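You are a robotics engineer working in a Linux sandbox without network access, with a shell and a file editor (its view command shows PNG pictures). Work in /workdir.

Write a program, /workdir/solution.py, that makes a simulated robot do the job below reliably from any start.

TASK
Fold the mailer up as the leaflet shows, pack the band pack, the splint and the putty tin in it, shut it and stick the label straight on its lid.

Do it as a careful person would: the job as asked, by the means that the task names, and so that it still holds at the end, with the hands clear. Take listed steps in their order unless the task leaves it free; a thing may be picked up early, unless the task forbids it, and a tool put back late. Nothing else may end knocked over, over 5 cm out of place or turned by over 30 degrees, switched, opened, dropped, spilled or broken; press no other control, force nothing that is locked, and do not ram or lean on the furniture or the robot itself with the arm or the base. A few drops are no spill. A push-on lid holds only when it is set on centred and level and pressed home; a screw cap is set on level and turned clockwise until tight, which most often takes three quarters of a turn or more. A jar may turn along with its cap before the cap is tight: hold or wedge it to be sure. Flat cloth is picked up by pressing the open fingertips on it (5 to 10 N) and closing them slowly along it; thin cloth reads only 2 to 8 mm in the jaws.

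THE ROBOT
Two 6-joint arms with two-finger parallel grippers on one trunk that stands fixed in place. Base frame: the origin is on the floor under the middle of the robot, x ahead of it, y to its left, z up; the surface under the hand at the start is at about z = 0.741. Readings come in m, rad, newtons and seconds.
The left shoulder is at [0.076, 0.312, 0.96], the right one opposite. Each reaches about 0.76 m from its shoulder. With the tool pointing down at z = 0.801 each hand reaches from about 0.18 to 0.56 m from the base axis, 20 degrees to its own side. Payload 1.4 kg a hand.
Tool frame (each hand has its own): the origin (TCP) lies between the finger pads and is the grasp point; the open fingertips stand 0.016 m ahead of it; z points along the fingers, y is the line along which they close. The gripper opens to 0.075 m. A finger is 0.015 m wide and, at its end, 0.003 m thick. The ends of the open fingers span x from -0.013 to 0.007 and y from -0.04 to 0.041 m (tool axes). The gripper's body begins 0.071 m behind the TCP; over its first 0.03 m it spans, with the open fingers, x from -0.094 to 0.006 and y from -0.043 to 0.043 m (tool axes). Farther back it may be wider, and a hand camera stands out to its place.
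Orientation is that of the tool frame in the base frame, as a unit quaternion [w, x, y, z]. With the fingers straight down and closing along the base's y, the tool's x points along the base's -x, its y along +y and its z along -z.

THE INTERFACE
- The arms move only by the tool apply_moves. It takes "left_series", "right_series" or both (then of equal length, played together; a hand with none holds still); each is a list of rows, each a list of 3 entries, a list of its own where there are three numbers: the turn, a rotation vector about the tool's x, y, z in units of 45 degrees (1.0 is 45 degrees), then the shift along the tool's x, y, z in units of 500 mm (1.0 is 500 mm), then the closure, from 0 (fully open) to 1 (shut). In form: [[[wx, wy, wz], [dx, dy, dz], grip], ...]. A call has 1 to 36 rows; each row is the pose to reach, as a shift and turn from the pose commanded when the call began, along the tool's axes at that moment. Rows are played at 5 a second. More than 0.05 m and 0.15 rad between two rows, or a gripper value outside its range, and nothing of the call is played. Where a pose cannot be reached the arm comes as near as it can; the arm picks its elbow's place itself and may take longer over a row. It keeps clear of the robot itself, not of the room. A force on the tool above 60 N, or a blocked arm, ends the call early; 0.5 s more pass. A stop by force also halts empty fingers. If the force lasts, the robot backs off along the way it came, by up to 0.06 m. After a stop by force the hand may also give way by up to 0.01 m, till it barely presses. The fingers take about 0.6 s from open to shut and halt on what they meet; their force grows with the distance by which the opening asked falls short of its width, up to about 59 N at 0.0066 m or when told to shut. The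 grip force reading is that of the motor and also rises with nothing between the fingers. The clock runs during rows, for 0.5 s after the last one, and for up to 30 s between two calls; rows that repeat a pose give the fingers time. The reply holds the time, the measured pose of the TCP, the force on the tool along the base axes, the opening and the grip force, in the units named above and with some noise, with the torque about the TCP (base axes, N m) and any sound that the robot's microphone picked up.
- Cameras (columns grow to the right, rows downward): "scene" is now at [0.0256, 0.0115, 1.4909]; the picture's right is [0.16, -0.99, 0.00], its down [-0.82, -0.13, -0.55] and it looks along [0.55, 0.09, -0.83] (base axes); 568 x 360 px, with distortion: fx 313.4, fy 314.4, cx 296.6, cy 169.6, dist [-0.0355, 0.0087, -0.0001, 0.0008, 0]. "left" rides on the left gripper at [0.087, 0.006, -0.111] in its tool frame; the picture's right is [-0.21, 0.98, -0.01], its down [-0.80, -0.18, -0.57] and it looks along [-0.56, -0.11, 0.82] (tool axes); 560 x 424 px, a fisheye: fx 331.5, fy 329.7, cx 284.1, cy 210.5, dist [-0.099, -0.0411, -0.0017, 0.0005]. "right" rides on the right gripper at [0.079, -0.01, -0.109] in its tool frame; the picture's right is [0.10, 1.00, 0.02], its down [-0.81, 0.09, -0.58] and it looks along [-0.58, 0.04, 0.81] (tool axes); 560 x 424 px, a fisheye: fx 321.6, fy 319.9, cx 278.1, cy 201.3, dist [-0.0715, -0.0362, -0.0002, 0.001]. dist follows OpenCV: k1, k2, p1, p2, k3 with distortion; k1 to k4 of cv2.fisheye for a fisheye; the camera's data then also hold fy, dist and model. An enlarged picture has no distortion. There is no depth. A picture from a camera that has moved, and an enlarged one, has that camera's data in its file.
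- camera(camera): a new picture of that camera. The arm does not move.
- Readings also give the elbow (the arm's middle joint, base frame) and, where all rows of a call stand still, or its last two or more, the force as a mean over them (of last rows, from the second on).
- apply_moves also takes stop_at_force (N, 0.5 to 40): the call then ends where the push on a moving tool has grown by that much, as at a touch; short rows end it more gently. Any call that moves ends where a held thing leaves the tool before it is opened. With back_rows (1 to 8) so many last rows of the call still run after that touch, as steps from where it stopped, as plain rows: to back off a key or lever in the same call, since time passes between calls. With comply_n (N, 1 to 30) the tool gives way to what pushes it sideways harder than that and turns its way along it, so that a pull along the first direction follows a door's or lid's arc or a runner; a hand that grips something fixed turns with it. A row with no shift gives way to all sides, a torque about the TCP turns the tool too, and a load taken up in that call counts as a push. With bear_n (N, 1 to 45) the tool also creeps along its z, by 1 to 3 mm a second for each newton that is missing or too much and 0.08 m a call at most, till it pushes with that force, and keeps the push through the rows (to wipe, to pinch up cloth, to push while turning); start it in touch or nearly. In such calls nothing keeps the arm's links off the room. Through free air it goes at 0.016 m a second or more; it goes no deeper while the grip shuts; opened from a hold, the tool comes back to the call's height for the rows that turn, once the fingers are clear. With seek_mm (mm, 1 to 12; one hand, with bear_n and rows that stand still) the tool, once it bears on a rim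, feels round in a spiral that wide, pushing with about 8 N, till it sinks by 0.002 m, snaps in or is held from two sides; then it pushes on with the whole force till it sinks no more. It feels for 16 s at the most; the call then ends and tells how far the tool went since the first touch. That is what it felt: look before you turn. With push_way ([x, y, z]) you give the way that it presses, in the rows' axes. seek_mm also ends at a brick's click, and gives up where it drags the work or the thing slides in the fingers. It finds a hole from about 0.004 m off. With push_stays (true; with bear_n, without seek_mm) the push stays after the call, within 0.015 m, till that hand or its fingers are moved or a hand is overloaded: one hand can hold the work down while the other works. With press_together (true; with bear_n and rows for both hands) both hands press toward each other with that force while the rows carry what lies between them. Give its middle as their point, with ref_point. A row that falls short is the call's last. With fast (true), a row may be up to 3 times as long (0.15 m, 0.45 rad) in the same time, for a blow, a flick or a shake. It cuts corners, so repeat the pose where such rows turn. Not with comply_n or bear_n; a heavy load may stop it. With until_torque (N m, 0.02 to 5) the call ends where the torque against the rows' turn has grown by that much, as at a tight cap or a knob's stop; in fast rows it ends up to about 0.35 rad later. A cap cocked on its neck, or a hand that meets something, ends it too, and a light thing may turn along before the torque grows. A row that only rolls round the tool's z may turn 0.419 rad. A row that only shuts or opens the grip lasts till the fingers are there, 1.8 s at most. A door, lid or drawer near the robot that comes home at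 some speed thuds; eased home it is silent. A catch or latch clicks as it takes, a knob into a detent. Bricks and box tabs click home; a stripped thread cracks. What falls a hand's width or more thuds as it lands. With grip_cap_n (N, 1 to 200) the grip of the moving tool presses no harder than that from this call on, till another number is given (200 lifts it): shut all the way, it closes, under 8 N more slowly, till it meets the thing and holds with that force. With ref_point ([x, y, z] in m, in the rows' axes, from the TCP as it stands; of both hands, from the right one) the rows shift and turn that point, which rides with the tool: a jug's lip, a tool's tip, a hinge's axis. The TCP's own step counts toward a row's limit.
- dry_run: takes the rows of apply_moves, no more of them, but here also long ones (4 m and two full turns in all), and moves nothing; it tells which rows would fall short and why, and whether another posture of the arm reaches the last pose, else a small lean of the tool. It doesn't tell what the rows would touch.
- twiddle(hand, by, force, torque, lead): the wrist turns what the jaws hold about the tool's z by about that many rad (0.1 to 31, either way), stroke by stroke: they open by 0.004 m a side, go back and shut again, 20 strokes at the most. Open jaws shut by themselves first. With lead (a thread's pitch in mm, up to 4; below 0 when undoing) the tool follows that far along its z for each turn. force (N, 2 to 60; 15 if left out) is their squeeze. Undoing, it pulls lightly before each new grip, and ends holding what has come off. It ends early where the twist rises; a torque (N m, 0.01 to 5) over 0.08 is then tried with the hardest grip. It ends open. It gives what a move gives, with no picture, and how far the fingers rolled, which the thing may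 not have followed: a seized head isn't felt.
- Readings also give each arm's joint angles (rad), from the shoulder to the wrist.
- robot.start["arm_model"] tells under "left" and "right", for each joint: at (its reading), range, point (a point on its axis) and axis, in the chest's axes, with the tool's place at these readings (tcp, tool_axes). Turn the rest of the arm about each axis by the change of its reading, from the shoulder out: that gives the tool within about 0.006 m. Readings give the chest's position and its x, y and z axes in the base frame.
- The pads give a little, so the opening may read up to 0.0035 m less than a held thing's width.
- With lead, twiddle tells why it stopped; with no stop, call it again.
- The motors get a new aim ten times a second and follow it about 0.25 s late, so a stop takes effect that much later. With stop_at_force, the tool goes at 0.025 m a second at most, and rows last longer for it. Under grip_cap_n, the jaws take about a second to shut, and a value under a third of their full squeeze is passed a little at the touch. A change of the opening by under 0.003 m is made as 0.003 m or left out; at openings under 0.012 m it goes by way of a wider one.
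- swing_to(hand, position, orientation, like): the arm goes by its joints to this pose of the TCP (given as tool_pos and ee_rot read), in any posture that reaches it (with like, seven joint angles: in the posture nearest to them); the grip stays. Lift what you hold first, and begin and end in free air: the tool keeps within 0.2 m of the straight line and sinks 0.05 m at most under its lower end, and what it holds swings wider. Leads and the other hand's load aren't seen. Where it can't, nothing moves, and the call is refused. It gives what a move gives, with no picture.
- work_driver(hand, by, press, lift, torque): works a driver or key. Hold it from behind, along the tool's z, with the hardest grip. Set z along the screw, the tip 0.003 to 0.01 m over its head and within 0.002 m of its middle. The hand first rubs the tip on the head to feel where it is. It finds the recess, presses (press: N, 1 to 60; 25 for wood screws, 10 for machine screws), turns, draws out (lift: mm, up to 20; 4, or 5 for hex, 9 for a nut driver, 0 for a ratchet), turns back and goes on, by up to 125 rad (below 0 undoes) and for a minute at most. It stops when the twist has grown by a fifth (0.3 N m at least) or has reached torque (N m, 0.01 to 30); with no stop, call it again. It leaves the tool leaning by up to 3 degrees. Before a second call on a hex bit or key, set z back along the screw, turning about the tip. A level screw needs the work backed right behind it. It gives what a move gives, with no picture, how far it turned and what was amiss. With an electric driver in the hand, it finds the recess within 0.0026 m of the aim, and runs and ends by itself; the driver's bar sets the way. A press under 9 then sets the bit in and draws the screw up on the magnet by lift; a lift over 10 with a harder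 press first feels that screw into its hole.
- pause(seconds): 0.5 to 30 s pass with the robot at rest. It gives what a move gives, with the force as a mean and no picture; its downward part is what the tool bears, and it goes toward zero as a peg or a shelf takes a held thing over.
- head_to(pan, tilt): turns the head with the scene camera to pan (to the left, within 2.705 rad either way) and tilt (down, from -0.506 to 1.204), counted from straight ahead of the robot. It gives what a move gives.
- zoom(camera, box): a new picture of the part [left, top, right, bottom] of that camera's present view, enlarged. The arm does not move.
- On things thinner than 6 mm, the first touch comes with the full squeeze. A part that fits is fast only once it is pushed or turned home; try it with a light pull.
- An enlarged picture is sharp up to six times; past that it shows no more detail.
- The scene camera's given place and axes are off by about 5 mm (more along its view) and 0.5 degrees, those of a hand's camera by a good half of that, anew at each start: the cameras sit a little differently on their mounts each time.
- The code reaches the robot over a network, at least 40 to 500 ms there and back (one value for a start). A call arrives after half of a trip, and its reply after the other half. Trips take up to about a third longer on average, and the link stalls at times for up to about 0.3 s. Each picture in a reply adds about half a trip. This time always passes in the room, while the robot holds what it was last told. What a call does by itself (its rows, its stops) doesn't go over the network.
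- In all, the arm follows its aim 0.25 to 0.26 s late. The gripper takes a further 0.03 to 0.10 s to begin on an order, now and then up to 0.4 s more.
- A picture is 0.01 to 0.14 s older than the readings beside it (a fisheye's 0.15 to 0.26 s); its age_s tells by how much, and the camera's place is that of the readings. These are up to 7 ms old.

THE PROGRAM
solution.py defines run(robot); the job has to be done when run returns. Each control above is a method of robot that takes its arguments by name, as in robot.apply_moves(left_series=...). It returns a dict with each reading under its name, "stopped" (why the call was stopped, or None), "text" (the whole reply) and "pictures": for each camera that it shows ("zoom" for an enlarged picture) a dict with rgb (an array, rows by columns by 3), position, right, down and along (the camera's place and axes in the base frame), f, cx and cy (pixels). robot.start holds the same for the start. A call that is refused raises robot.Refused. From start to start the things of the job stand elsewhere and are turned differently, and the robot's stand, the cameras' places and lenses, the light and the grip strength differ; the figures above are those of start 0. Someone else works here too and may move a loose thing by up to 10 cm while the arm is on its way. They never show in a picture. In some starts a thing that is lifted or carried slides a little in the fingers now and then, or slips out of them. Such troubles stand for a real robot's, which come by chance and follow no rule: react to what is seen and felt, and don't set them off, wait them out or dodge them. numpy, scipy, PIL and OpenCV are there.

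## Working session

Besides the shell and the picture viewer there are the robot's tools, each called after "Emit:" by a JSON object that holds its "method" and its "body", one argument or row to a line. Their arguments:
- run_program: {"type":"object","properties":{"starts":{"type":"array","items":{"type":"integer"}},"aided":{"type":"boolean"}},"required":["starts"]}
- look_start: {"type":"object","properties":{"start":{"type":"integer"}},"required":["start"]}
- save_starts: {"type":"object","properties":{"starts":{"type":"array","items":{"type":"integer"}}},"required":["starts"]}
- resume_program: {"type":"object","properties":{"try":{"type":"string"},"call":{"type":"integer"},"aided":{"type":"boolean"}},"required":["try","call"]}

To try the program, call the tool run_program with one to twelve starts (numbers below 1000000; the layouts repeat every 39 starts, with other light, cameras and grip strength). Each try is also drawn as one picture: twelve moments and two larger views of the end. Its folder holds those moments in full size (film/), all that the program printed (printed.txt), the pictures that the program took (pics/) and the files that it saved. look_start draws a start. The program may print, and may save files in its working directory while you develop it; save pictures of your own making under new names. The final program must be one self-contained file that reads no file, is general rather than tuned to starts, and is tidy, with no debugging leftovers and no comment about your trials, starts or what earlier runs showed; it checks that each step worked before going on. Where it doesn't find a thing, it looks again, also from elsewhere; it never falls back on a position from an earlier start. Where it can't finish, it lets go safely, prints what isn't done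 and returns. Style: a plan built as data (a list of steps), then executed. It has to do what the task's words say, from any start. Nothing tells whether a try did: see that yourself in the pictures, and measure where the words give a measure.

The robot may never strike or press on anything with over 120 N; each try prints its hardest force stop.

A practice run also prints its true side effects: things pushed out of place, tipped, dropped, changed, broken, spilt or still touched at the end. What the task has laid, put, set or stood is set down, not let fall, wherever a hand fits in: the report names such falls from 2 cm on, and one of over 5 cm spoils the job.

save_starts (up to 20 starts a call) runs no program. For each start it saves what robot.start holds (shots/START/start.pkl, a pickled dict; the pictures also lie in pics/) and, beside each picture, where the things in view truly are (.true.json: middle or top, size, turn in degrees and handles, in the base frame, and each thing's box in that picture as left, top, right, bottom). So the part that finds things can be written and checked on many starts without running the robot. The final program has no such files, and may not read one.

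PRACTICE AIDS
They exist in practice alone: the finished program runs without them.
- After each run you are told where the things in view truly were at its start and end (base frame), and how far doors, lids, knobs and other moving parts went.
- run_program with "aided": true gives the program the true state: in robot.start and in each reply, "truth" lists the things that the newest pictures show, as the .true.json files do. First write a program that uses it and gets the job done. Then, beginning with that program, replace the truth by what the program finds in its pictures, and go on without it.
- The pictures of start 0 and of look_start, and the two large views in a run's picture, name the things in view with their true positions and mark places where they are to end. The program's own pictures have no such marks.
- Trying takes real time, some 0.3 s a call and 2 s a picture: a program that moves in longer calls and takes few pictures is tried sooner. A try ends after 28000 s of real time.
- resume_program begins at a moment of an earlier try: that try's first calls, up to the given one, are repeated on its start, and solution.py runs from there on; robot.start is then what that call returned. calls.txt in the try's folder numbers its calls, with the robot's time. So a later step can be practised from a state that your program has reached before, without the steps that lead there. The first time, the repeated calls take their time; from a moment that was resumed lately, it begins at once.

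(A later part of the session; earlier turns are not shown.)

```bash
cd /workdir && cat >> exp/dev.py <<'E'
def why(b,hand,stop,alone=False):
    r=b.room(hand,stop.angles,stop.without,(PARKED[OTHER[hand]],1.) if alone else None);T=b.mailer@stop.poses;ok=solve_arm(hand,T)[1]>.04
    log('why: reach',ok.sum(),'of',len(ok));T=T[ok]
    if not len(T): return
    g=r.clearance(T,stop.closure,True);F=folded({**b.angles,**stop.angles})
    for k in np.argsort(-g)[:3]:
        parts={n:apply(b.mailer@F[n],PANEL_POINTS[n]) for n in PANELS if n not in stop.without};parts={n:p[p[:,2]>b.mailer[2,3]+.005] for n,p in parts.items()};parts.update(b.things)
        far=whole_arm(OTHER[hand],PARKED[OTHER[hand]],1.)
        base=Room(hand,r.table,np.zeros((0,3)),far).clearance(T[k:k+1],stop.closure,True)[0]
        gs={n:Room(hand,-1,p,far).clearance(T[k:k+1],stop.closure,True)[0] for n,p in parts.items() if len(p)}
        log('  why z',(inverse(b.mailer)@T[k])[:3,2]*9,'x',(inverse(b.mailer)@T[k])[:3,0]*9,'table/trunk %.0f other %.0f'%(base*1e3,r.from_other(T[k:k+1],stop.closure)[0]*1e3),{n:round(v*1e3) for n,v in gs.items() if v<.006})
_plan2=Bench.plan
def _why_planned(self,hand,*choices,**k):
    try: return _plan2(self,hand,*choices,**k)
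    except Trouble as e:
        m=re.search(r'stop (\d+)',str(e))
        if m and WHY[0]: why(self,hand,choices[-1][int(m[1])],k.get('alone',True))
        raise
WHY=[1]
Bench.plan=_why_planned
E
sed -i 's/plan|Trouble/why|plan|Trouble/' f.sh; export M="dict(centre=[.384,.044,.736],yaw=-91)"; sh f.sh e28
```

```text
   plan z+0+5-8 x+9+0+0; z+0+5-8 x+9+0+0; z+0+5-8 x+9+0+0;
   plan z+0+0-9 x+9+0+0; z+0+0-9 x+9+0+0; z+0+0-9 x+9+0+0;
   plan z+7+1-6 x+1-9-1; z+7+1-6 x+1-9-1; z+6+4-5 x+3-8-2; z+3+4-8 x+1-8-3; z+0+4-8 x+0-8-4;
why: reach 7 of 14
  why z [0 2 -9] x [9 0 0] table/trunk 138 other -8 {}
  why z [-0 1 -9] x [9 -0 0] table/trunk 143 other 9 {'lid': 3, 'tuck': -10, 'right wing': 3}
  why z [0 7 -6] x [9 -0 0] table/trunk 106 other -12 {}
Trouble the right hand has no room at stop 0 of its stroke ['run', 'ears', '_why_planned', '_planned', 'plan', 'plan', 'plan_stroke']
 cpu 0.7086219787597656
```

```bash
cd /workdir && python3 - <<'E'
s=open('src/fold.py').read()
s=s.replace('''    turns = np.vstack([rot(np.outer(np.arange(0, 50, 8), EX) * DEG) @ axes(-EZ, side * EX) for side in (1, -1)])

    def stop(angle, high''','''    turns = TURNS[(np.abs(TURNS[:, 0, 0]) > 0.75) & (np.abs(TURNS[:, 2, 0]) < 0.2) & (TURNS[:, 2, 2] < -0.5)]

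    def stop(angle, high''')
s=s.replace("EZ, near(2, -EZ, 70), None, turns,","EZ, both(near(2, -EZ, 70), near(0, EX, 45, True)), None, turns,")
open('src/fold.py','w').write(s)
E
export M="dict(centre=[.384,.044,.736],yaw=-91)"; sh f.sh e28
```

```text
   plan z+0+5-7 x+9+0+0; z+0+5-7 x+9+0+0; z+0+5-7 x+9+0+0;
   plan z+0+0-9 x+9+0+0; z+0+0-9 x+9+0+0; z+0+0-9 x+9+0+0;
   plan z+7+1-6 x+1-9-1; z+7+1-6 x+1-9-1; z+6+4-5 x+3-8-2; z+3+4-8 x+1-8-3; z+0+4-8 x+0-8-4;
   plan z-2+5-7 x+9+3-1; z-2+5-7 x+9+3-1; z-2+5-7 x+9+3-1;
   plan z-2+3-8 x+9+3-1; z-2+3-8 x+9+3-1; z-2+3-8 x+9+3-1;
 cpu 1.0953052043914795
```

Emit:
{"method": "resume_program", "body": {
  "try": "052_start12",
  "call": 167,
  "aided": true
}}

```text
start 12: the program ran to its end; ended at 579 s after 41 calls; force stops 0; side effects: none; picture: runs/063_start12/film.png
truly, at the start (base frame, m): mailer middle [0.45, 0.119, 0.736], turned -84.0 degrees; band pack middle [0.473, -0.23, 0.743], turned -16.0 degrees; mailer inside top [0.454, 0.119, 0.737], turned -84.0 degrees; splint middle [0.573, 0.466, 0.744], turned 74.0 degrees; putty tin middle [0.482, 0.424, 0.743], turned 27.0 degrees; label middle [0.66, -0.149, 0.809], turned -109.0 degrees; mailer right front ear middle [0.372, -0.017, 0.736], turned to -0.0 degrees (shut 90.0, open 0.0); mailer right wall top middle [0.468, -0.05, 0.736], turned to 0.0 degrees (shut 90.0, open 0.0); mailer right inner wall middle [0.472, -0.084, 0.736], turned to 0.0 degrees (shut 90.0, open 0.0); mailer right outer wall middle [0.464, -0.015, 0.736], turned to 0.0 degrees (shut 90.0, open 0.0); mailer front wall middle [0.358, 0.109, 0.736], turned to 0.0 degrees (shut 90.0, open 0.0); mailer right back ear middle [0.555, 0.002, 0.736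], turned to 0.0 degrees (shut 90.0, open 0.0); mailer back wall middle [0.543, 0.129, 0.736], turned to -0.0 degrees (shut 90.0, open 0.0); mailer left front ear middle [0.346, 0.236, 0.736], turned to -0.0 degrees (shut 90.0, open 0.0); mailer left inner wall middle [0.429, 0.322, 0.736], turned to 0.0 degrees (shut 90.0, open 0.0); mailer right lid wing middle [0.647, 0.024, 0.736], turned to 0.0 degrees (shut 90.0, open 0.0)
truly, at the end (base frame, m): mailer middle [0.395, 0.029, 0.736], turned -86.0 degrees; band pack middle [0.483, -0.243, 0.743], turned -12.0 degrees; mailer inside top [0.399, 0.029, 0.737], turned -86.0 degrees; splint middle [0.573, 0.466, 0.744], turned 74.0 degrees; putty tin middle [0.482, 0.424, 0.743], turned 27.0 degrees; label middle [0.66, -0.149, 0.809], turned -109.0 degrees; mailer left wall top middle [0.385, 0.162, 0.794], turned to 22.2 degrees (shut 90.0, open 0.0); mailer left inner wall middle [0.386, 0.142, 0.821], turned to 48.9 degrees (shut 90.0, open 0.0); mailer left lid wing middle [0.46, 0.141, 0.86], turned to 48.4 degrees (shut 90.0, open 0.0); mailer left outer wall middle [0.386, 0.147, 0.763], turned to 61.1 degrees (shut 90.0, open 0.0); mailer right inner wall middle [0.41, -0.175, 0.736], turned to -0.0 degrees (shut 90.0, open 0.0); mailer left front ear middle [0.351, 0.126, 0.768], turned to 88.7 degrees (shut 90.0, open 0.0); mailer left back ear middle [0.429, 0.135, 0.771], turned to 81.9 degrees (shut 90.0, open 0.0); mailer right wall top middle [0.407, -0.141, 0.736], turned to 0.3 degrees (shut 90.0, open 0.0)
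truly, parts that move: mailer right front ear turns from 90 (shut) to 0 (open) degrees: -0 at the start, -0 to 85.5 on the way, 84.7 at the end; mailer right wall top turns from 90 (shut) to 0 (open) degrees: 0 at the start, 0 to 0.6 on the way, 0.3 at the end; mailer right inner wall turns from 90 (shut) to 0 (open) degrees: 0 at the start, 0 to 0 on the way, -0 at the end; mailer right outer wall turns from 90 (shut) to 0 (open) degrees: 0 at the start, 0 to 0 on the way, 0 at the end; mailer front wall turns from 90 (shut) to 0 (open) degrees: 0 at the start, 0 to 92.2 on the way, 85.6 at the end; mailer right back ear turns from 90 (shut) to 0 (open) degrees: 0 at the start, 0 to 81.6 on the way, 68.1 at the end; mailer back wall turns from 90 (shut) to 0 (open) degrees: -0 at the start, -0 to 92.2 on the way, 76.6 at the end; mailer left front ear turns from 90 (shut) to 0 (open) degrees: -0 at the start, -0 to 148.7 on the way, 88.7 at the end
```

```bash
cd /workdir && N=40 W=190 sh l.sh 2 1 2 | grep -v plan
```

```text
[495s]   3/5 lag[0 5 4]: r tip[103 30 57] F[0 0 10] o0  M[384, 44, 736] -91 t0 | B=92 F=80 Lbe~82 Lfe~82 Li~27 Lo~50 Lt~5 Lw~21 Rbe=79 Rfe=85
[498s]   5/5 lag[1 -3 -4]: r tip[103 44 92] F[-0 -1 -1] o0  M[385, 44, 736] -91 t0 | B=86 F=80 Lbe~82 Lfe~82 Li~27 Lo~50 Lt~5 Lw~21 Rbe=77 Rfe=85
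[502s]   3/5 lag[0 -2 1]: r tip[102 -33 58] F[2 -2 7] o0  M[385, 44, 736] -91 t0 | B=86 F=92 Lbe~82 Lfe~82 Li~27 Lo~50 Lt~5 Lw~21 Rbe=77 Rfe=86
[504s]   5/5 lag[1 -3 -3]: r tip[101 -38 90] F[-0 1 -1] o0  M[385, 44, 736] -91 t0 | B=86 F=86 Lbe~82 Lfe~82 Li~27 Lo~50 Lt~5 Lw~21 Rbe=77 Rfe=85
[510s] held z[-6 2 -7]: r tip[31 -5 3] F[-1 2 16] o0  M[385, 44, 736] -91 t0 | B=86 F=86 Lbe=83 Lfe=83 Li~27 Lo~50 Lt~5 Lw~21 Rbe=77 Rfe=85
[514s]   1/9 lag[2 -1 -0]: l tip[-169 -24 59] F[-1 1 -1] o44  M[385, 44, 736] -91 t0 | B=86 F=85 Lbe=83 Lfe=83 Li=27 Lo=50 Lt=5 Lw~21 Rbe=77 Rfe=85
[516s]   2/9 lag[6 -1 -0]: l tip[-150 -24 68] F[-6 1 0] o43  M[385, 44, 736] -91 t0 | B=79 F=84 Lbe=84 Lfe=86 Li=15 Lo=66 Lw~21 Rbe=77 Rfe=85
[518s]   3/9 lag[4 -0 -3]: l tip[-125 -25 73] F[-5 3 -0] o43  M[385, 44, 736] -91 t0 | B=71 F=84 Lbe=89 Lfe=89 Li=-10 Lo=89 Lw~21 Rbe=77 Rfe=85
[519s]   4/9 lag[6 0 -0]: l tip[-102 -25 68] F[-6 -0 1] o43  M[385, 44, 736] -91 t0 | B=69 F=83 Lbe=98 Lfe=121 Li=26 Lo=93 Lt=18 Lw~21 Rbe=77 Rfe=85
[521s]   5/9 lag[4 -1 -1]: l tip[-94 -24 64] F[-3 -1 1] o43  M[385, 44, 736] -91 t0 | B=70 F=83 Lbe=105 Lfe=136 Li=28 Lo=94 Lt=46 Lw~21 Rbe=77 Rfe=85
[522s]   6/9 lag[1 -3 -7]: l tip[-87 -22 61] F[-2 -2 6] o43  M[385, 43, 736] -91 t0 | B=70 F=83 Lbe=106 Lfe=146 Li=54 Lo=95 Lt=39 Lw~21 Rbe=77 Rfe=85
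[524s]   7/9 lag[-5 -5 -16]: l tip[-81 -20 59] F[-9 -6 16] o39  M[385, 43, 736] -91 t0 | B=70 F=84 Lbe=104 Lfe=148 Li=70 Lo=95 Lt=32 Lw~21 Rbe=77 Rfe=85
[525s]   8/9 lag[-9 -5 -28]: l tip[-81 -20 60] F[-13 -9 27] o37  M[385, 43, 736] -91 t0 | B=70 F=84 Lbe=103 Lfe=148 Li=73 Lo=95 Lt=29 Lw~21 Rbe=77 Rfe=85
[526s]   9/9 lag[-15 -4 -34]: l tip[-81 -21 59] F[-12 -12 29] o36  M[385, 43, 736] -91 t0 | B=70 F=84 Lbe=103 Lfe=148 Li=74 Lo=94 Lt=28 Lw~21 Rbe=77 Rfe=85
  waited [36.5, 0.0] M[385, 43, 736] -91 t0 | B=70 F=86 Lbe=99 Lfe=149 Li=71 Lo=93 Lt=33 Lw~21 Rbe=77 Rfe=85
[548s]   3/5 lag[-7 10 6]: r tip[110 25 55] F[2 -3 10] o0  M[385, 43, 736] -91 t0 | B~70 F~88 Lbe=106 Lfe=145 Li=74 Lo=92 Lt=32 Lw~21 Rbe=70 Rfe=85
   MOVED [551s] [25 -14 0] -1.0 ['run', 'ears', 'play', 'move', 'play']
[551s]   5/5 lag[1 -3 -4]: r tip[102 44 93] F[-0 0 -1] o0  M[410, 29, 736] -92 t0 | B~70 F=87 Lbe=109 Lfe=143 Li=79 Lo=92 Lt=27 Lw=54 Rbe=68 Rfe=85
[555s]   3/5 lag[-3 10 -1]: r tip[105 -45 61] F[1 -4 12] o0  M[410, 29, 736] -92 t0 | B~70 F=87 Lbe=108 Lfe=142 Li=79 Lo=92 Lt=26 Lw=54 Rbe=68 Rfe=85
[558s]   5/5 lag[2 -2 -4]: r tip[100 -38 93] F[0 0 -1] o0  M[410, 29, 736] -92 t0 | B~70 F=87 Lbe=107 Lfe=141 Li=79 Lo=92 Lt=26 Lw=54 Rbe=68 Rfe=85
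  waited [34.6, 0.0] M[410, 29, 736] -92 t0 | B~70 F=87 Lbe=106 Lfe=139 Li=80 Lo=92 Lt=26 Lw=54 Rbe=68 Rfe=85
   MOVED [568s] [2 -4 0] 0.0 ['<module>', 'run', 'run', 'grip', 'play']
  waited [48.3, 0.0] M[412, 25, 736] -92 t0 | B~70 F=88 Lbe=102 Lfe=140 Li=70 Lo=92 Lt=36 Lw=54 Rbe=68 Rfe=85
   MOVED [571s] [-17 4 0] 6.0 ['<module>', 'run', 'run', 'move', 'play']
LOOK left [578s] M[395, 29, 736] -86 t0 | B~77 F~86 Lbe=82 Lfe=89 Li=49 Lo=61 Lt=22 Lw=48 Rbe~68 Rfe~85
```

```bash
cd /workdir && tail -1 runs/062_start12/calls.txt; sed -i "s/'B~80 F~80 Lbe=82 Lfe=82 Lw=21 Rbe~82 Rfe~85 Li=27 Lo=50 Lt=5'/'B~83 F~83 Lbe=82 Lfe=82 Li=61 Lo=52 Lt=53 Lw=21 Rbe~82 Rfe~80'/" exp/e28.py
python3 - <<'E'
s=open('/workdir/src/fold.py').read()
s=s.replace("way = [*np.linspace(now, (88, now[1] + 30), 4), *np.linspace((88, now[1] + 30), (90, 173), 6)[1:]]","upright = 86, max(now[1], 98)\n    way = [*np.linspace(now, upright, 4), *np.linspace(upright, (90, 173), 6)[1:]]")
open('/workdir/src/fold.py','w').write(s)
E
cat > tmp/t.py <<'E'
import sys,os;sys.path.insert(0,'/workdir');os.chdir('/workdir/tmp')
from solution import *
for ang in ((52,53,61),(50,53,14)):
  for st in side_rolling('left',-20,dict(zip(side_panels('left'),ang))):
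    T=st.poses[7];h=(1-st.closure)*.0375;F=folded(st.angles)
    print(np.array(list(st.angles.values())),apply(T,[[0,h,.016],[0,-h,.016]])[:,::2].ravel()*1000,'corner',apply(F['left outer'],[-.1664,0,0])[::2]*1000,'edge',apply(F['left inner'],[-.2337,0,0.003])[::2]*1000)
E
sh b.sh e28; python3 tmp/t.py
```

```text
226 570.7 s zoom
[52 77 37] [-117 84 -146 49] corner [-143 50] edge [-79 70]
[52 77 37] [-112 65 -136 36] corner [-143 50] edge [-79 70]
[63 77 37] [-97 65 -123 36] corner [-133 57] edge [-66 64]
[75 77 37] [-83 62 -116 39] corner [-121 62] edge [-54 55]
[86 77 37] [-70 57 -108 41] corner [-109 64] edge [-45 44]
[87 80 46] [-70 49 -107 38] corner [-108 65] edge [-50 32]
[88 82 56] [-73 41 -107 35] corner [-107 65] edge [-58 22]
[88 84 65] [-77 34 -106 32] corner [-106 65] edge [-67 13]
[89 86 75] [-83 29 -105 28] corner [-106 65] edge [-78 8]
[90 89 84] [-90 25 -105 26] corner [-105 65] edge [-91 5]
[50 53 14] [-153 83 -183 48] corner [-145 49] edge [-113 110]
[50 53 14] [-136 74 -161 44] corner [-145 49] edge [-113 110]
[62 59 19] [-114 79 -140 48] corner [-134 57] edge [-83 101]
[74 64 24] [-91 76 -118 45] corner [-122 62] edge [-58 84]
[86 69 29] [-71 67 -109 45] corner [-109 64] edge [-41 62]
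[87 76 37] [-69 57 -108 41] corner [-108 65] edge [-44 45]
[88 80 48] [-70 47 -107 37] corner [-107 65] edge [-51 30]
[88 83 60] [-74 38 -106 33] corner [-106 65] edge [-62 17]
[89 86 72] [-81 30 -105 29] corner [-106 65] edge [-75 9]
[90 89 84] [-90 25 -105 26] corner [-105 65] edge [-91 5]
```

```bash
cd /workdir && sed -i 's/closure=closure_for(min(46, np.linalg.norm(span)))/closure=closure_for(min(46, np.linalg.norm(span)) + off)/' src/fold.py; export M="dict(centre=[.384,.044,.736],yaw=-91)"; sh f.sh e28 | grep -v plan
```

```text
 cpu 0.8329191207885742
```

Emit:
{"method": "resume_program", "body": {
  "try": "062_start12",
  "call": 226,
  "aided": true
}}

```text
start 12: the program ran to its end; ended at 660 s after 49 calls; force stops 0; side effects: none; picture: runs/064_start12/film.png
truly, at the start (base frame, m): mailer middle [0.45, 0.119, 0.736], turned -84.0 degrees; band pack middle [0.473, -0.23, 0.743], turned -16.0 degrees; mailer inside top [0.454, 0.119, 0.737], turned -84.0 degrees; splint middle [0.573, 0.466, 0.744], turned 74.0 degrees; putty tin middle [0.482, 0.424, 0.743], turned 27.0 degrees; label middle [0.66, -0.149, 0.809], turned -109.0 degrees; mailer right front ear middle [0.372, -0.017, 0.736], turned to -0.0 degrees (shut 90.0, open 0.0); mailer right wall top middle [0.468, -0.05, 0.736], turned to 0.0 degrees (shut 90.0, open 0.0); mailer right inner wall middle [0.472, -0.084, 0.736], turned to 0.0 degrees (shut 90.0, open 0.0); mailer right outer wall middle [0.464, -0.015, 0.736], turned to 0.0 degrees (shut 90.0, open 0.0); mailer front wall middle [0.358, 0.109, 0.736], turned to 0.0 degrees (shut 90.0, open 0.0); mailer right back ear middle [0.555, 0.002, 0.736], turned to 0.0 degrees (shut 90.0, open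 0.0); mailer back wall middle [0.543, 0.129, 0.736], turned to -0.0 degrees (shut 90.0, open 0.0); mailer left front ear middle [0.346, 0.236, 0.736], turned to -0.0 degrees (shut 90.0, open 0.0); mailer left inner wall middle [0.429, 0.322, 0.736], turned to 0.0 degrees (shut 90.0, open 0.0); mailer right lid wing middle [0.647, 0.024, 0.736], turned to 0.0 degrees (shut 90.0, open 0.0)
truly, at the end (base frame, m): mailer middle [0.367, 0.101, 0.736], turned -97.0 degrees; band pack middle [0.474, -0.231, 0.743], turned -16.0 degrees; mailer inside top [0.371, 0.101, 0.737], turned -97.0 degrees; splint middle [0.573, 0.466, 0.744], turned 74.0 degrees; putty tin middle [0.482, 0.424, 0.743], turned 27.0 degrees; label middle [0.66, -0.149, 0.809], turned -109.0 degrees; mailer left wall top middle [0.385, 0.241, 0.789], turned to 51.3 degrees (shut 90.0, open 0.0); mailer left inner wall middle [0.381, 0.211, 0.8], turned to 61.2 degrees (shut 90.0, open 0.0); mailer left lid wing middle [0.456, 0.205, 0.859], turned to 16.6 degrees (shut 90.0, open 0.0); mailer left front ear middle [0.343, 0.209, 0.769], turned to 82.4 degrees (shut 90.0, open 0.0); mailer left outer wall middle [0.383, 0.223, 0.761], turned to 52.0 degrees (shut 90.0, open 0.0); mailer left back ear middle [0.419, 0.199, 0.77], turned to 81.9 degrees (shut 90.0, open 0.0); mailer tuck flap middle [0.462, 0.089, 0.943], turned to 0.0 degrees (shut 90.0, open 0.0); mailer front wall middle [0.303, 0.11, 0.767], turned to 83.8 degrees (shut 90.0, open 0.0); mailer lid middle [0.448, 0.091, 0.857], turned to 0.1 degrees (shut 90.0, open 0.0); mailer right inner wall middle [0.341, -0.101, 0.737], turned to 1.0 degrees (shut 90.0, open 0.0)
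truly, parts that move: mailer right front ear turns from 90 (shut) to 0 (open) degrees: -0 at the start, -0 to 81.1 on the way, 61.6 at the end; mailer right wall top turns from 90 (shut) to 0 (open) degrees: 0 at the start, 0 to 1.9 on the way, 0.9 at the end; mailer right inner wall turns from 90 (shut) to 0 (open) degrees: 0 at the start, 0 to 1 on the way, 1 at the end; mailer right outer wall turns from 90 (shut) to 0 (open) degrees: 0 at the start, 0 to 4.5 on the way, 0.3 at the end; mailer front wall turns from 90 (shut) to 0 (open) degrees: 0 at the start, 0 to 92.2 on the way, 83.8 at the end; mailer right back ear turns from 90 (shut) to 0 (open) degrees: 0 at the start, 0 to 81.6 on the way, 75.9 at the end; mailer back wall turns from 90 (shut) to 0 (open) degrees: -0 at the start, -0 to 90.9 on the way, 80.5 at the end; mailer left front ear turns from 90 (shut) to 0 (open) degrees: -0 at the start, -0 to 100.6 on the way, 82.4 at the end
```

```bash
cd /workdir && N=40 W=190 sh l.sh 2 1 2 | grep -v plan
```

```text
[580s]   3/5 lag[-6 7 4]: r tip[109 28 56] F[-0 1 8] o0  M[383, 44, 736] -91 t0 | B=91 F=83 Lbe~82 Lfe~82 Li~61 Lo~52 Lt~53 Lw~21 Rbe=78 Rfe=80
[583s]   5/5 lag[-2 0 -4]: r tip[106 41 92] F[-1 -0 -2] o0  M[383, 44, 736] -91 t0 | B=86 F=83 Lbe~82 Lfe~82 Li~61 Lo~52 Lt~53 Lw~21 Rbe=76 Rfe=80
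[588s]   3/5 lag[-3 3 1]: r tip[108 -38 58] F[1 -2 6] o0  M[383, 44, 736] -91 t0 | B=86 F=92 Lbe~82 Lfe~82 Li~61 Lo~52 Lt~53 Lw~21 Rbe=76 Rfe=81
[590s]   5/5 lag[-3 1 -4]: r tip[108 -42 90] F[-1 1 -0] o0  M[383, 44, 736] -91 t0 | B=86 F=86 Lbe~82 Lfe~82 Li~61 Lo~52 Lt~53 Lw~21 Rbe=76 Rfe=80
[595s] held z[-6 2 -7]: r tip[36 -7 3] F[-2 1 13] o0  M[383, 44, 736] -91 t0 | B=86 F=86 Lbe=83 Lfe=83 Li~61 Lo~52 Lt~53 Lw~21 Rbe=76 Rfe=80
[599s]   1/9 lag[-1 -0 -2]: l tip[-124 -25 54] F[-2 2 -1] o38  M[383, 44, 736] -91 t0 | B=86 F=86 Lbe=83 Lfe=83 Li=61 Lo=50 Lt=54 Lw~21 Rbe=76 Rfe=80
[601s]   2/9 lag[1 0 -2]: l tip[-111 -25 55] F[-2 0 -0] o38  M[383, 44, 736] -91 t0 | B=84 F=84 Lbe=85 Lfe=85 Li=61 Lo=64 Lt=54 Lw~21 Rbe=76 Rfe=80
[602s]   3/9 lag[-0 0 -1]: l tip[-99 -25 55] F[-1 0 -1] o39  M[383, 44, 736] -91 t0 | B=84 F=84 Lbe=87 Lfe=87 Li=63 Lo=76 Lt=53 Lw~21 Rbe=76 Rfe=80
[604s]   4/9 lag[0 1 -1]: l tip[-89 -26 52] F[-1 1 -1] o42  M[383, 44, 736] -91 t0 | B=84 F=84 Lbe=89 Lfe=89 Li=64 Lo=85 Lt=56 Lw~21 Rbe=76 Rfe=80
[605s]   5/9 lag[-2 2 -3]: l tip[-85 -27 48] F[-3 -2 3] o39  M[383, 44, 736] -91 t0 | B=84 F=84 Lbe=90 Lfe=90 Li=65 Lo=90 Lt=58 Lw~21 Rbe=76 Rfe=80
[607s]   6/9 lag[-2 2 -3]: l tip[-87 -27 42] F[-2 -0 1] o35  M[383, 44, 736] -91 t0 | B=84 F=84 Lbe=89 Lfe=89 Li=72 Lo=89 Lt=64 Lw~21 Rbe=76 Rfe=80
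[608s]   7/9 lag[-1 1 -3]: l tip[-89 -26 37] F[-1 -0 -0] o30  M[383, 44, 736] -91 t0 | B=84 F=84 Lbe=89 Lfe=89 Li=78 Lo=88 Lt=70 Lw~21 Rbe=76 Rfe=80
[610s]   8/9 lag[-1 2 -3]: l tip[-92 -27 32] F[-4 -4 4] o22  M[383, 44, 736] -91 t0 | B=84 F=84 Lbe=90 Lfe=90 Li=87 Lo=90 Lt=75 Lw~21 Rbe=76 Rfe=80
[611s]   9/9 lag[-2 1 -6]: l tip[-95 -26 31] F[-7 -4 7] o17  M[383, 44, 736] -91 t0 | B=84 F=84 Lbe=92 Lfe=92 Li=93 Lo=91 Lt=76 Lw~21 Rbe=76 Rfe=80
  waited [16.6, 0.0] M[383, 44, 736] -91 t0 | B=84 F=84 Lbe=92 Lfe=92 Li=94 Lo=91 Lt=75 Lw~21 Rbe=76 Rfe=80
   MOVED [619s] [2 -11 0] -1.0 ['<module>', 'run', 'run', 'let_go', 'move', 'play']
   MOVED [621s] [2 -8 0] 0.0 ['run', 'ears', 'begin', 'travel', 'follow', 'play']
   >> [621s] stopped in row 6 (left hand): the held thing left the tool; the commanded pose is now the measured one 
[629s]   3/5 lag[-18 27 31]: r tip[121 7 31] F[-0 1 1] o0  M[386, 25, 736] -93 t0 | B~84 F=84 Lbe=90 Lfe=90 Li=102 Lo=89 Lt=72 Lw~21 Rbe=76 Rfe=80
[632s]   5/5 lag[-1 -1 -1]: r tip[105 42 89] F[-0 -0 -3] o0  M[386, 25, 736] -93 t0 | B~84 F=84 Lbe=90 Lfe=90 Li=102 Lo=89 Lt=72 Lw~21 Rbe=76 Rfe=80
[636s]   3/5 lag[-6 16 14]: r tip[110 -51 47] F[2 0 6] o0  M[386, 25, 736] -92 t0 | B~84 F=84 Lbe=90 Lfe=90 Li=102 Lo=89 Lt=72 Lw~21 Rbe=76 Rfe=58
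[638s]   5/5 lag[-0 0 -1]: r tip[105 -41 89] F[3 -2 0] o0  M[386, 25, 736] -92 t0 | B~84 F=84 Lbe=90 Lfe=90 Li=102 Lo=89 Lt=72 Lw~21 Rbe=76 Rfe=68
  waited [9.0, 0.0] M[387, 23, 736] -92 t0 | B~84 F=84 Lbe=90 Lfe=90 Li=111 Lo=90 Lt=69 Lw~21 Rbe=76 Rfe=68
   MOVED [644s] [-2 6 0] -1.0 ['<module>', 'run', 'run', 'grip', 'play']
  waited [23.0, 0.0] M[385, 29, 736] -93 t0 | B~84 F=84 Lbe=89 Lfe=89 Li=92 Lo=89 Lt=72 Lw~21 Rbe=76 Rfe=68
   MOVED [647s] [-12 11 42] 1.0 ['<module>', 'run', 'run', 'move', 'play']
   MOVED [650s] [-6 61 -42] -5.0 ['run', 'look', 'step_back', 'travel', 'follow', 'play']
   >> [650s] stopped in row 5 (left hand): the held thing left the tool; the commanded pose is now the measured one 
LOOK left [659s] M[367, 101, 736] -97 t0 | B~80 F=84 Lbe=82 Lfe=82 Li=61 Lo=52 Lt=51 Lw=17 Rbe~76 Rfe~62
```

```bash
cd /workdir && python3 - <<'E'
s=open('/workdir/src/fold.py').read()
s=s.replace('''np.linspace(upright, (90, 173), 6)[1:]]
    return [stop(*now, 20)] + [stop(*pair) for pair in way]''','''np.linspace(upright, (89, 168), 5)[1:]]
    turns, costs = leaning(s * EX, 0, (0,))
    nip = [touch((s * 100, y, z), None, lambda _: costs, None, turns, angles=side_angles(hand, 90, 180), speed=0.03,
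                 closure=closure_for(8), without=side_panels(hand), force=(-s, 0, -press)) for z, press in ((27, 4), (18, 11))]
    return [stop(*now, 20)] + [stop(*pair) for pair in way] + nip''')
s=s.replace("np.interp(rolled, (90, 170), (46, 24)), np.interp(raised + rolled, (120, 200, 260), (20, 34, 41))","np.interp(rolled, (90, 170), (46, 27)), np.interp(raised + rolled, (120, 200, 260), (20, 34, 38))")
open('/workdir/src/fold.py','w').write(s)
s=open('/workdir/exp/dev.py').read()
s=s.replace("""{a:.0f}" for n,a in TRUE""","""{a:.{DIG[0]}f}" for n,a in TRUE""").replace("def tstr(r):","DIG=[0]\ndef tstr(r):")
open('/workdir/exp/dev.py','w').write(s)
E
grep -n "590\.\|589\.\|591\." runs/064_start12/calls.txt
cat > exp/e29.py <<'E'
@guarded
def run(robot):
    b=stored_bench(robot,'B=86 F=86 Lbe~82 Lfe~82 Li~61 Lo~52 Lt~53 Lw~21 Rbe=76 Rfe=80');A=b.angles
    hand='left';s=SIDE[hand];o=OTHER[hand]
    stroke = b.plan(hand, *(side_rolling(hand, y, A) for y in (-25,-10, 5)))
    b.hold([(-s * x, 0) for x in (25, 45)], stroke, press=16);DIG[0]=1
    b.play(b.begin(stroke)[:-3]);VERB[0]=1;b.play(stroke[-3:]);b.angles.update(side_angles(hand,90,180))
    b.rig.wait(1);peek(b,o,(-97,-30,5),40);peek(b,hand,(-97,-40,5),40)
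    if 'click' not in b.rig.heard:
        b.rig.grip(hand, 1, grip_cap_n=25);b.rig.wait(1);peek(b,o,(-97,-30,5),40)
        b.rig.move({hand:[pushing(hand,stroke.poses[-1],-26*EZ)]});b.rig.wait(1)
    b.rig.move({hand:[b.arms[hand].at]})
    b.rig.grip(hand, closure_for(b.arms[hand].opening/MM+14), grip_cap_n=200);b.rig.wait()
    b.rig.move({hand: [(pose(None, 0.07 * EZ) @ b.arms[hand].aim,0.3)]})
    look(b,hand)
E
export M="dict(centre=[.384,.044,.736],yaw=-91)"; sh f.sh e29 | grep -v plan
```

```text
236:236 589.5 s apply_moves
 cpu 0.6976726055145264
```

```bash
cd /workdir && ls && cat exp/e29.py && wc -l src/*.py exp/dev.py && cat b.sh f.sh l.sh
```

```text
__pycache__
b.sh
exp
f.sh
l.sh
log.txt
old
pics
runs
shots
solution.py
src
start0
tmp
tools
@guarded
def run(robot):
    b=stored_bench(robot,'B=86 F=86 Lbe~82 Lfe~82 Li~61 Lo~52 Lt~53 Lw~21 Rbe=76 Rfe=80');A=b.angles
    hand='left';s=SIDE[hand];o=OTHER[hand]
    stroke = b.plan(hand, *(side_rolling(hand, y, A) for y in (-25,-10, 5)))
    b.hold([(-s * x, 0) for x in (25, 45)], stroke, press=16);DIG[0]=1
    b.play(b.begin(stroke)[:-3]);VERB[0]=1;b.play(stroke[-3:]);b.angles.update(side_angles(hand,90,180))
    b.rig.wait(1);peek(b,o,(-97,-30,5),40);peek(b,hand,(-97,-40,5),40)
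    if 'click' not in b.rig.heard:
        b.rig.grip(hand, 1, grip_cap_n=25);b.rig.wait(1);peek(b,o,(-97,-30,5),40)
        b.rig.move({hand:[pushing(hand,stroke.poses[-1],-26*EZ)]});b.rig.wait(1)
    b.rig.move({hand:[b.arms[hand].at]})
    b.rig.grip(hand, closure_for(b.arms[hand].opening/MM+14), grip_cap_n=200);b.rig.wait()
    b.rig.move({hand: [(pose(None, 0.07 * EZ) @ b.arms[hand].aim,0.3)]})
    look(b,hand)
   71 src/blank.py
  253 src/core.py
  290 src/fold.py
  394 src/motion.py
   20 src/slide.py
  180 src/work.py
  130 exp/dev.py
 1338 total
cd /workdir; cat src/core.py src/blank.py src/motion.py src/work.py src/slide.py src/fold.py exp/stored.py exp/dev.py exp/$1.py > solution.py; python3 -m py_compile solution.py
cd /workdir; sh b.sh $1 && N=9000 python3 tools/fake.py ${2:-12} 2>&1 | grep -E "why|plan|Trouble|Error|cpu|, in " | cut -c1-330
cd /workdir; d=$(ls -d runs/* | tail -1); cut -c1-${W:-220} $d/log.txt | tail -n ${N:-200}; python3 tools/mont.py tmp/m.jpg ${1:-3} ${2:-1} $(ls $d/pics/*zoom.png | tail -n ${3:-12}) 2>/dev/null
```

Emit:
{"method": "resume_program", "body": {
  "try": "064_start12",
  "call": 236,
  "aided": true
}}

```text
start 12: the program ran to its end; ended at 642 s after 32 calls; force stops 0; side effects: none; picture: runs/065_start12/film.png
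truly, at the start (base frame, m): mailer middle [0.45, 0.119, 0.736], turned -84.0 degrees; band pack middle [0.473, -0.23, 0.743], turned -16.0 degrees; mailer inside top [0.454, 0.119, 0.737], turned -84.0 degrees; splint middle [0.573, 0.466, 0.744], turned 74.0 degrees; putty tin middle [0.482, 0.424, 0.743], turned 27.0 degrees; label middle [0.66, -0.149, 0.809], turned -109.0 degrees; mailer right front ear middle [0.372, -0.017, 0.736], turned to -0.0 degrees (shut 90.0, open 0.0); mailer right wall top middle [0.468, -0.05, 0.736], turned to 0.0 degrees (shut 90.0, open 0.0); mailer right inner wall middle [0.472, -0.084, 0.736], turned to 0.0 degrees (shut 90.0, open 0.0); mailer right outer wall middle [0.464, -0.015, 0.736], turned to 0.0 degrees (shut 90.0, open 0.0); mailer front wall middle [0.358, 0.109, 0.736], turned to 0.0 degrees (shut 90.0, open 0.0); mailer right back ear middle [0.555, 0.002, 0.736], turned to 0.0 degrees (shut 90.0, open 0.0); mailer back wall middle [0.543, 0.129, 0.736], turned to -0.0 degrees (shut 90.0, open 0.0); mailer left front ear middle [0.346, 0.236, 0.736], turned to -0.0 degrees (shut 90.0, open 0.0); mailer left inner wall middle [0.429, 0.322, 0.736], turned to 0.0 degrees (shut 90.0, open 0.0); mailer right lid wing middle [0.647, 0.024, 0.736], turned to 0.0 degrees (shut 90.0, open 0.0)
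truly, at the end (base frame, m): mailer middle [0.384, 0.044, 0.736], turned -91.0 degrees; band pack middle [0.473, -0.23, 0.743], turned -16.0 degrees; mailer inside top [0.388, 0.044, 0.737], turned -91.0 degrees; splint middle [0.573, 0.466, 0.744], turned 74.0 degrees; putty tin middle [0.482, 0.424, 0.743], turned 27.0 degrees; label middle [0.66, -0.149, 0.809], turned -109.0 degrees; mailer left wall top middle [0.385, 0.186, 0.789], turned to 35.3 degrees (shut 90.0, open 0.0); mailer left inner wall middle [0.385, 0.159, 0.806], turned to 65.3 degrees (shut 90.0, open 0.0); mailer left lid wing middle [0.453, 0.158, 0.86], turned to 16.5 degrees (shut 90.0, open 0.0); mailer left outer wall middle [0.385, 0.167, 0.761], turned to 51.8 degrees (shut 90.0, open 0.0); mailer left front ear middle [0.348, 0.147, 0.768], turned to 83.6 degrees (shut 90.0, open 0.0); mailer right inner wall middle [0.382, -0.16, 0.736], turned to -0.0 degrees (shut 90.0, open 0.0); mailer left back ear middle [0.422, 0.147, 0.769], turned to 82.2 degrees (shut 90.0, open 0.0); mailer right wall top middle [0.382, -0.126, 0.736], turned to 0.6 degrees (shut 90.0, open 0.0); mailer right lid wing middle [0.457, -0.072, 0.859], turned to 0.2 degrees (shut 90.0, open 0.0)
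truly, parts that move: mailer right front ear turns from 90 (shut) to 0 (open) degrees: -0 at the start, -0 to 81.1 on the way, 80.4 at the end; mailer right wall top turns from 90 (shut) to 0 (open) degrees: 0 at the start, 0 to 0.6 on the way, 0.6 at the end; mailer right inner wall turns from 90 (shut) to 0 (open) degrees: 0 at the start, 0 to 0 on the way, -0 at the end; mailer right outer wall turns from 90 (shut) to 0 (open) degrees: 0 at the start, 0 to 0 on the way, 0 at the end; mailer front wall turns from 90 (shut) to 0 (open) degrees: 0 at the start, 0 to 92.2 on the way, 85.6 at the end; mailer right back ear turns from 90 (shut) to 0 (open) degrees: 0 at the start, 0 to 81.5 on the way, 76.2 at the end; mailer back wall turns from 90 (shut) to 0 (open) degrees: -0 at the start, -0 to 90.9 on the way, 83.8 at the end; mailer left front ear turns from 90 (shut) to 0 (open) degrees: -0 at the start, -0 to 90 on the way, 83.6 at the end
```

```bash
cd /workdir && N=40 W=220 sh l.sh 2 1 4
```

```text
   plan z+7+2-6 x+2-9-2; z+6+4-6 x+3-8-2; z+3+4-8 x+1-8-3; z+1+4-8 x+1-8-4; z+0+4-8 x+0-8-4; z+0+4-8 x+0-8-4;
[598s] held z[-6 2 -7]: r tip[33 -6 3] F[1 1 16] o0  M[383, 44, 736] -91 t0 | B=86 F=86 Lbe=83 Lfe=83 Li~61 Lo~52 Lt~53 Lw~21 Rbe=76 Rfe=80
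   >> [606s] stopped in row 16 (left hand): the held thing left the tool; the commanded pose is now the measured one 
   >> [607s] stopped (left hand): the held thing left the tool; the commanded pose is now the measured one stopped (left hand): the held thing left the tool; the commanded pose is now the measured one
[611s]   7/7 lag[-2 1 -1]: l tip[-90 -26 35] F[-2 -1 4] o24  M[384, 43, 736] -91 t0 | B=83.9 F=86.7 Lbe=90.0 Lfe=90.0 Li=98.0 Lo=90.4 Lt=58.5 Lw~21.0 Rbe=76.2 Rfe=80.4
[612s]   1/3 lag[-3 1 -1]: l tip[-93 -26 30] F[-3 -1 3] o18  M[384, 43, 736] -91 t0 | B=83.9 F=86.5 Lbe=90.0 Lfe=90.0 Li=103.9 Lo=90.4 Lt=63.7 Lw~21.0 Rbe=76.2 Rfe=80.4
[614s]   2/3 lag[-1 0 -1]: l tip[-99 -25 28] F[-2 -3 8] o9  M[384, 43, 736] -90 t0 | B=83.9 F=86.3 Lbe=89.6 Lfe=89.6 Li=112.2 Lo=90.0 Lt=67.8 Lw~21.0 Rbe=76.2 Rfe=80.4
[616s]   3/3 lag[-0 1 -9]: l tip[-100 -26 27] F[-2 -4 22] o9  M[384, 43, 736] -91 t0 | B=83.9 F=86.3 Lbe=89.6 Lfe=89.6 Li=112.3 Lo=90.1 Lt=67.7 Lw~21.0 Rbe=76.2 Rfe=80.4
  waited [8.6, 0.0] M[384, 43, 736] -91 t0 | B=83.9 F=86.3 Lbe=89.6 Lfe=89.6 Li=112.3 Lo=90.1 Lt=67.7 Lw~21.0 Rbe=76.2 Rfe=80.4
  waited [8.6, 0.0] M[384, 43, 736] -91 t0 | B=83.9 F=86.3 Lbe=89.6 Lfe=89.6 Li=112.2 Lo=90.1 Lt=67.7 Lw~21.0 Rbe=76.2 Rfe=80.4
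   >> [623s]  left hand out of reach, approached as far as the arm can: row 3 (row 3: the arm would meet the robot's body; short by 0.01 m and 0.035 rad)
  waited [8.6, 0.0] M[384, 43, 736] -91 t0 | B=83.9 F=86.3 Lbe=89.6 Lfe=89.6 Li=112.0 Lo=90.0 Lt=68.0 Lw~21.0 Rbe=76.2 Rfe=80.4
  waited [22.7, 0.0] M[384, 43, 736] -91 t0 | B=83.9 F=86.3 Lbe=89.4 Lfe=89.5 Li=104.3 Lo=89.3 Lt=65.3 Lw~21.0 Rbe=76.2 Rfe=80.4
LOOK left [641s] M[384, 44, 736] -91 t0 | B~83.8 F~85.6 Lbe=82.2 Lfe=83.6 Li=65.3 Lo=51.8 Lt=35.3 Lw=16.5 Rbe~76.2 Rfe~80.4
```

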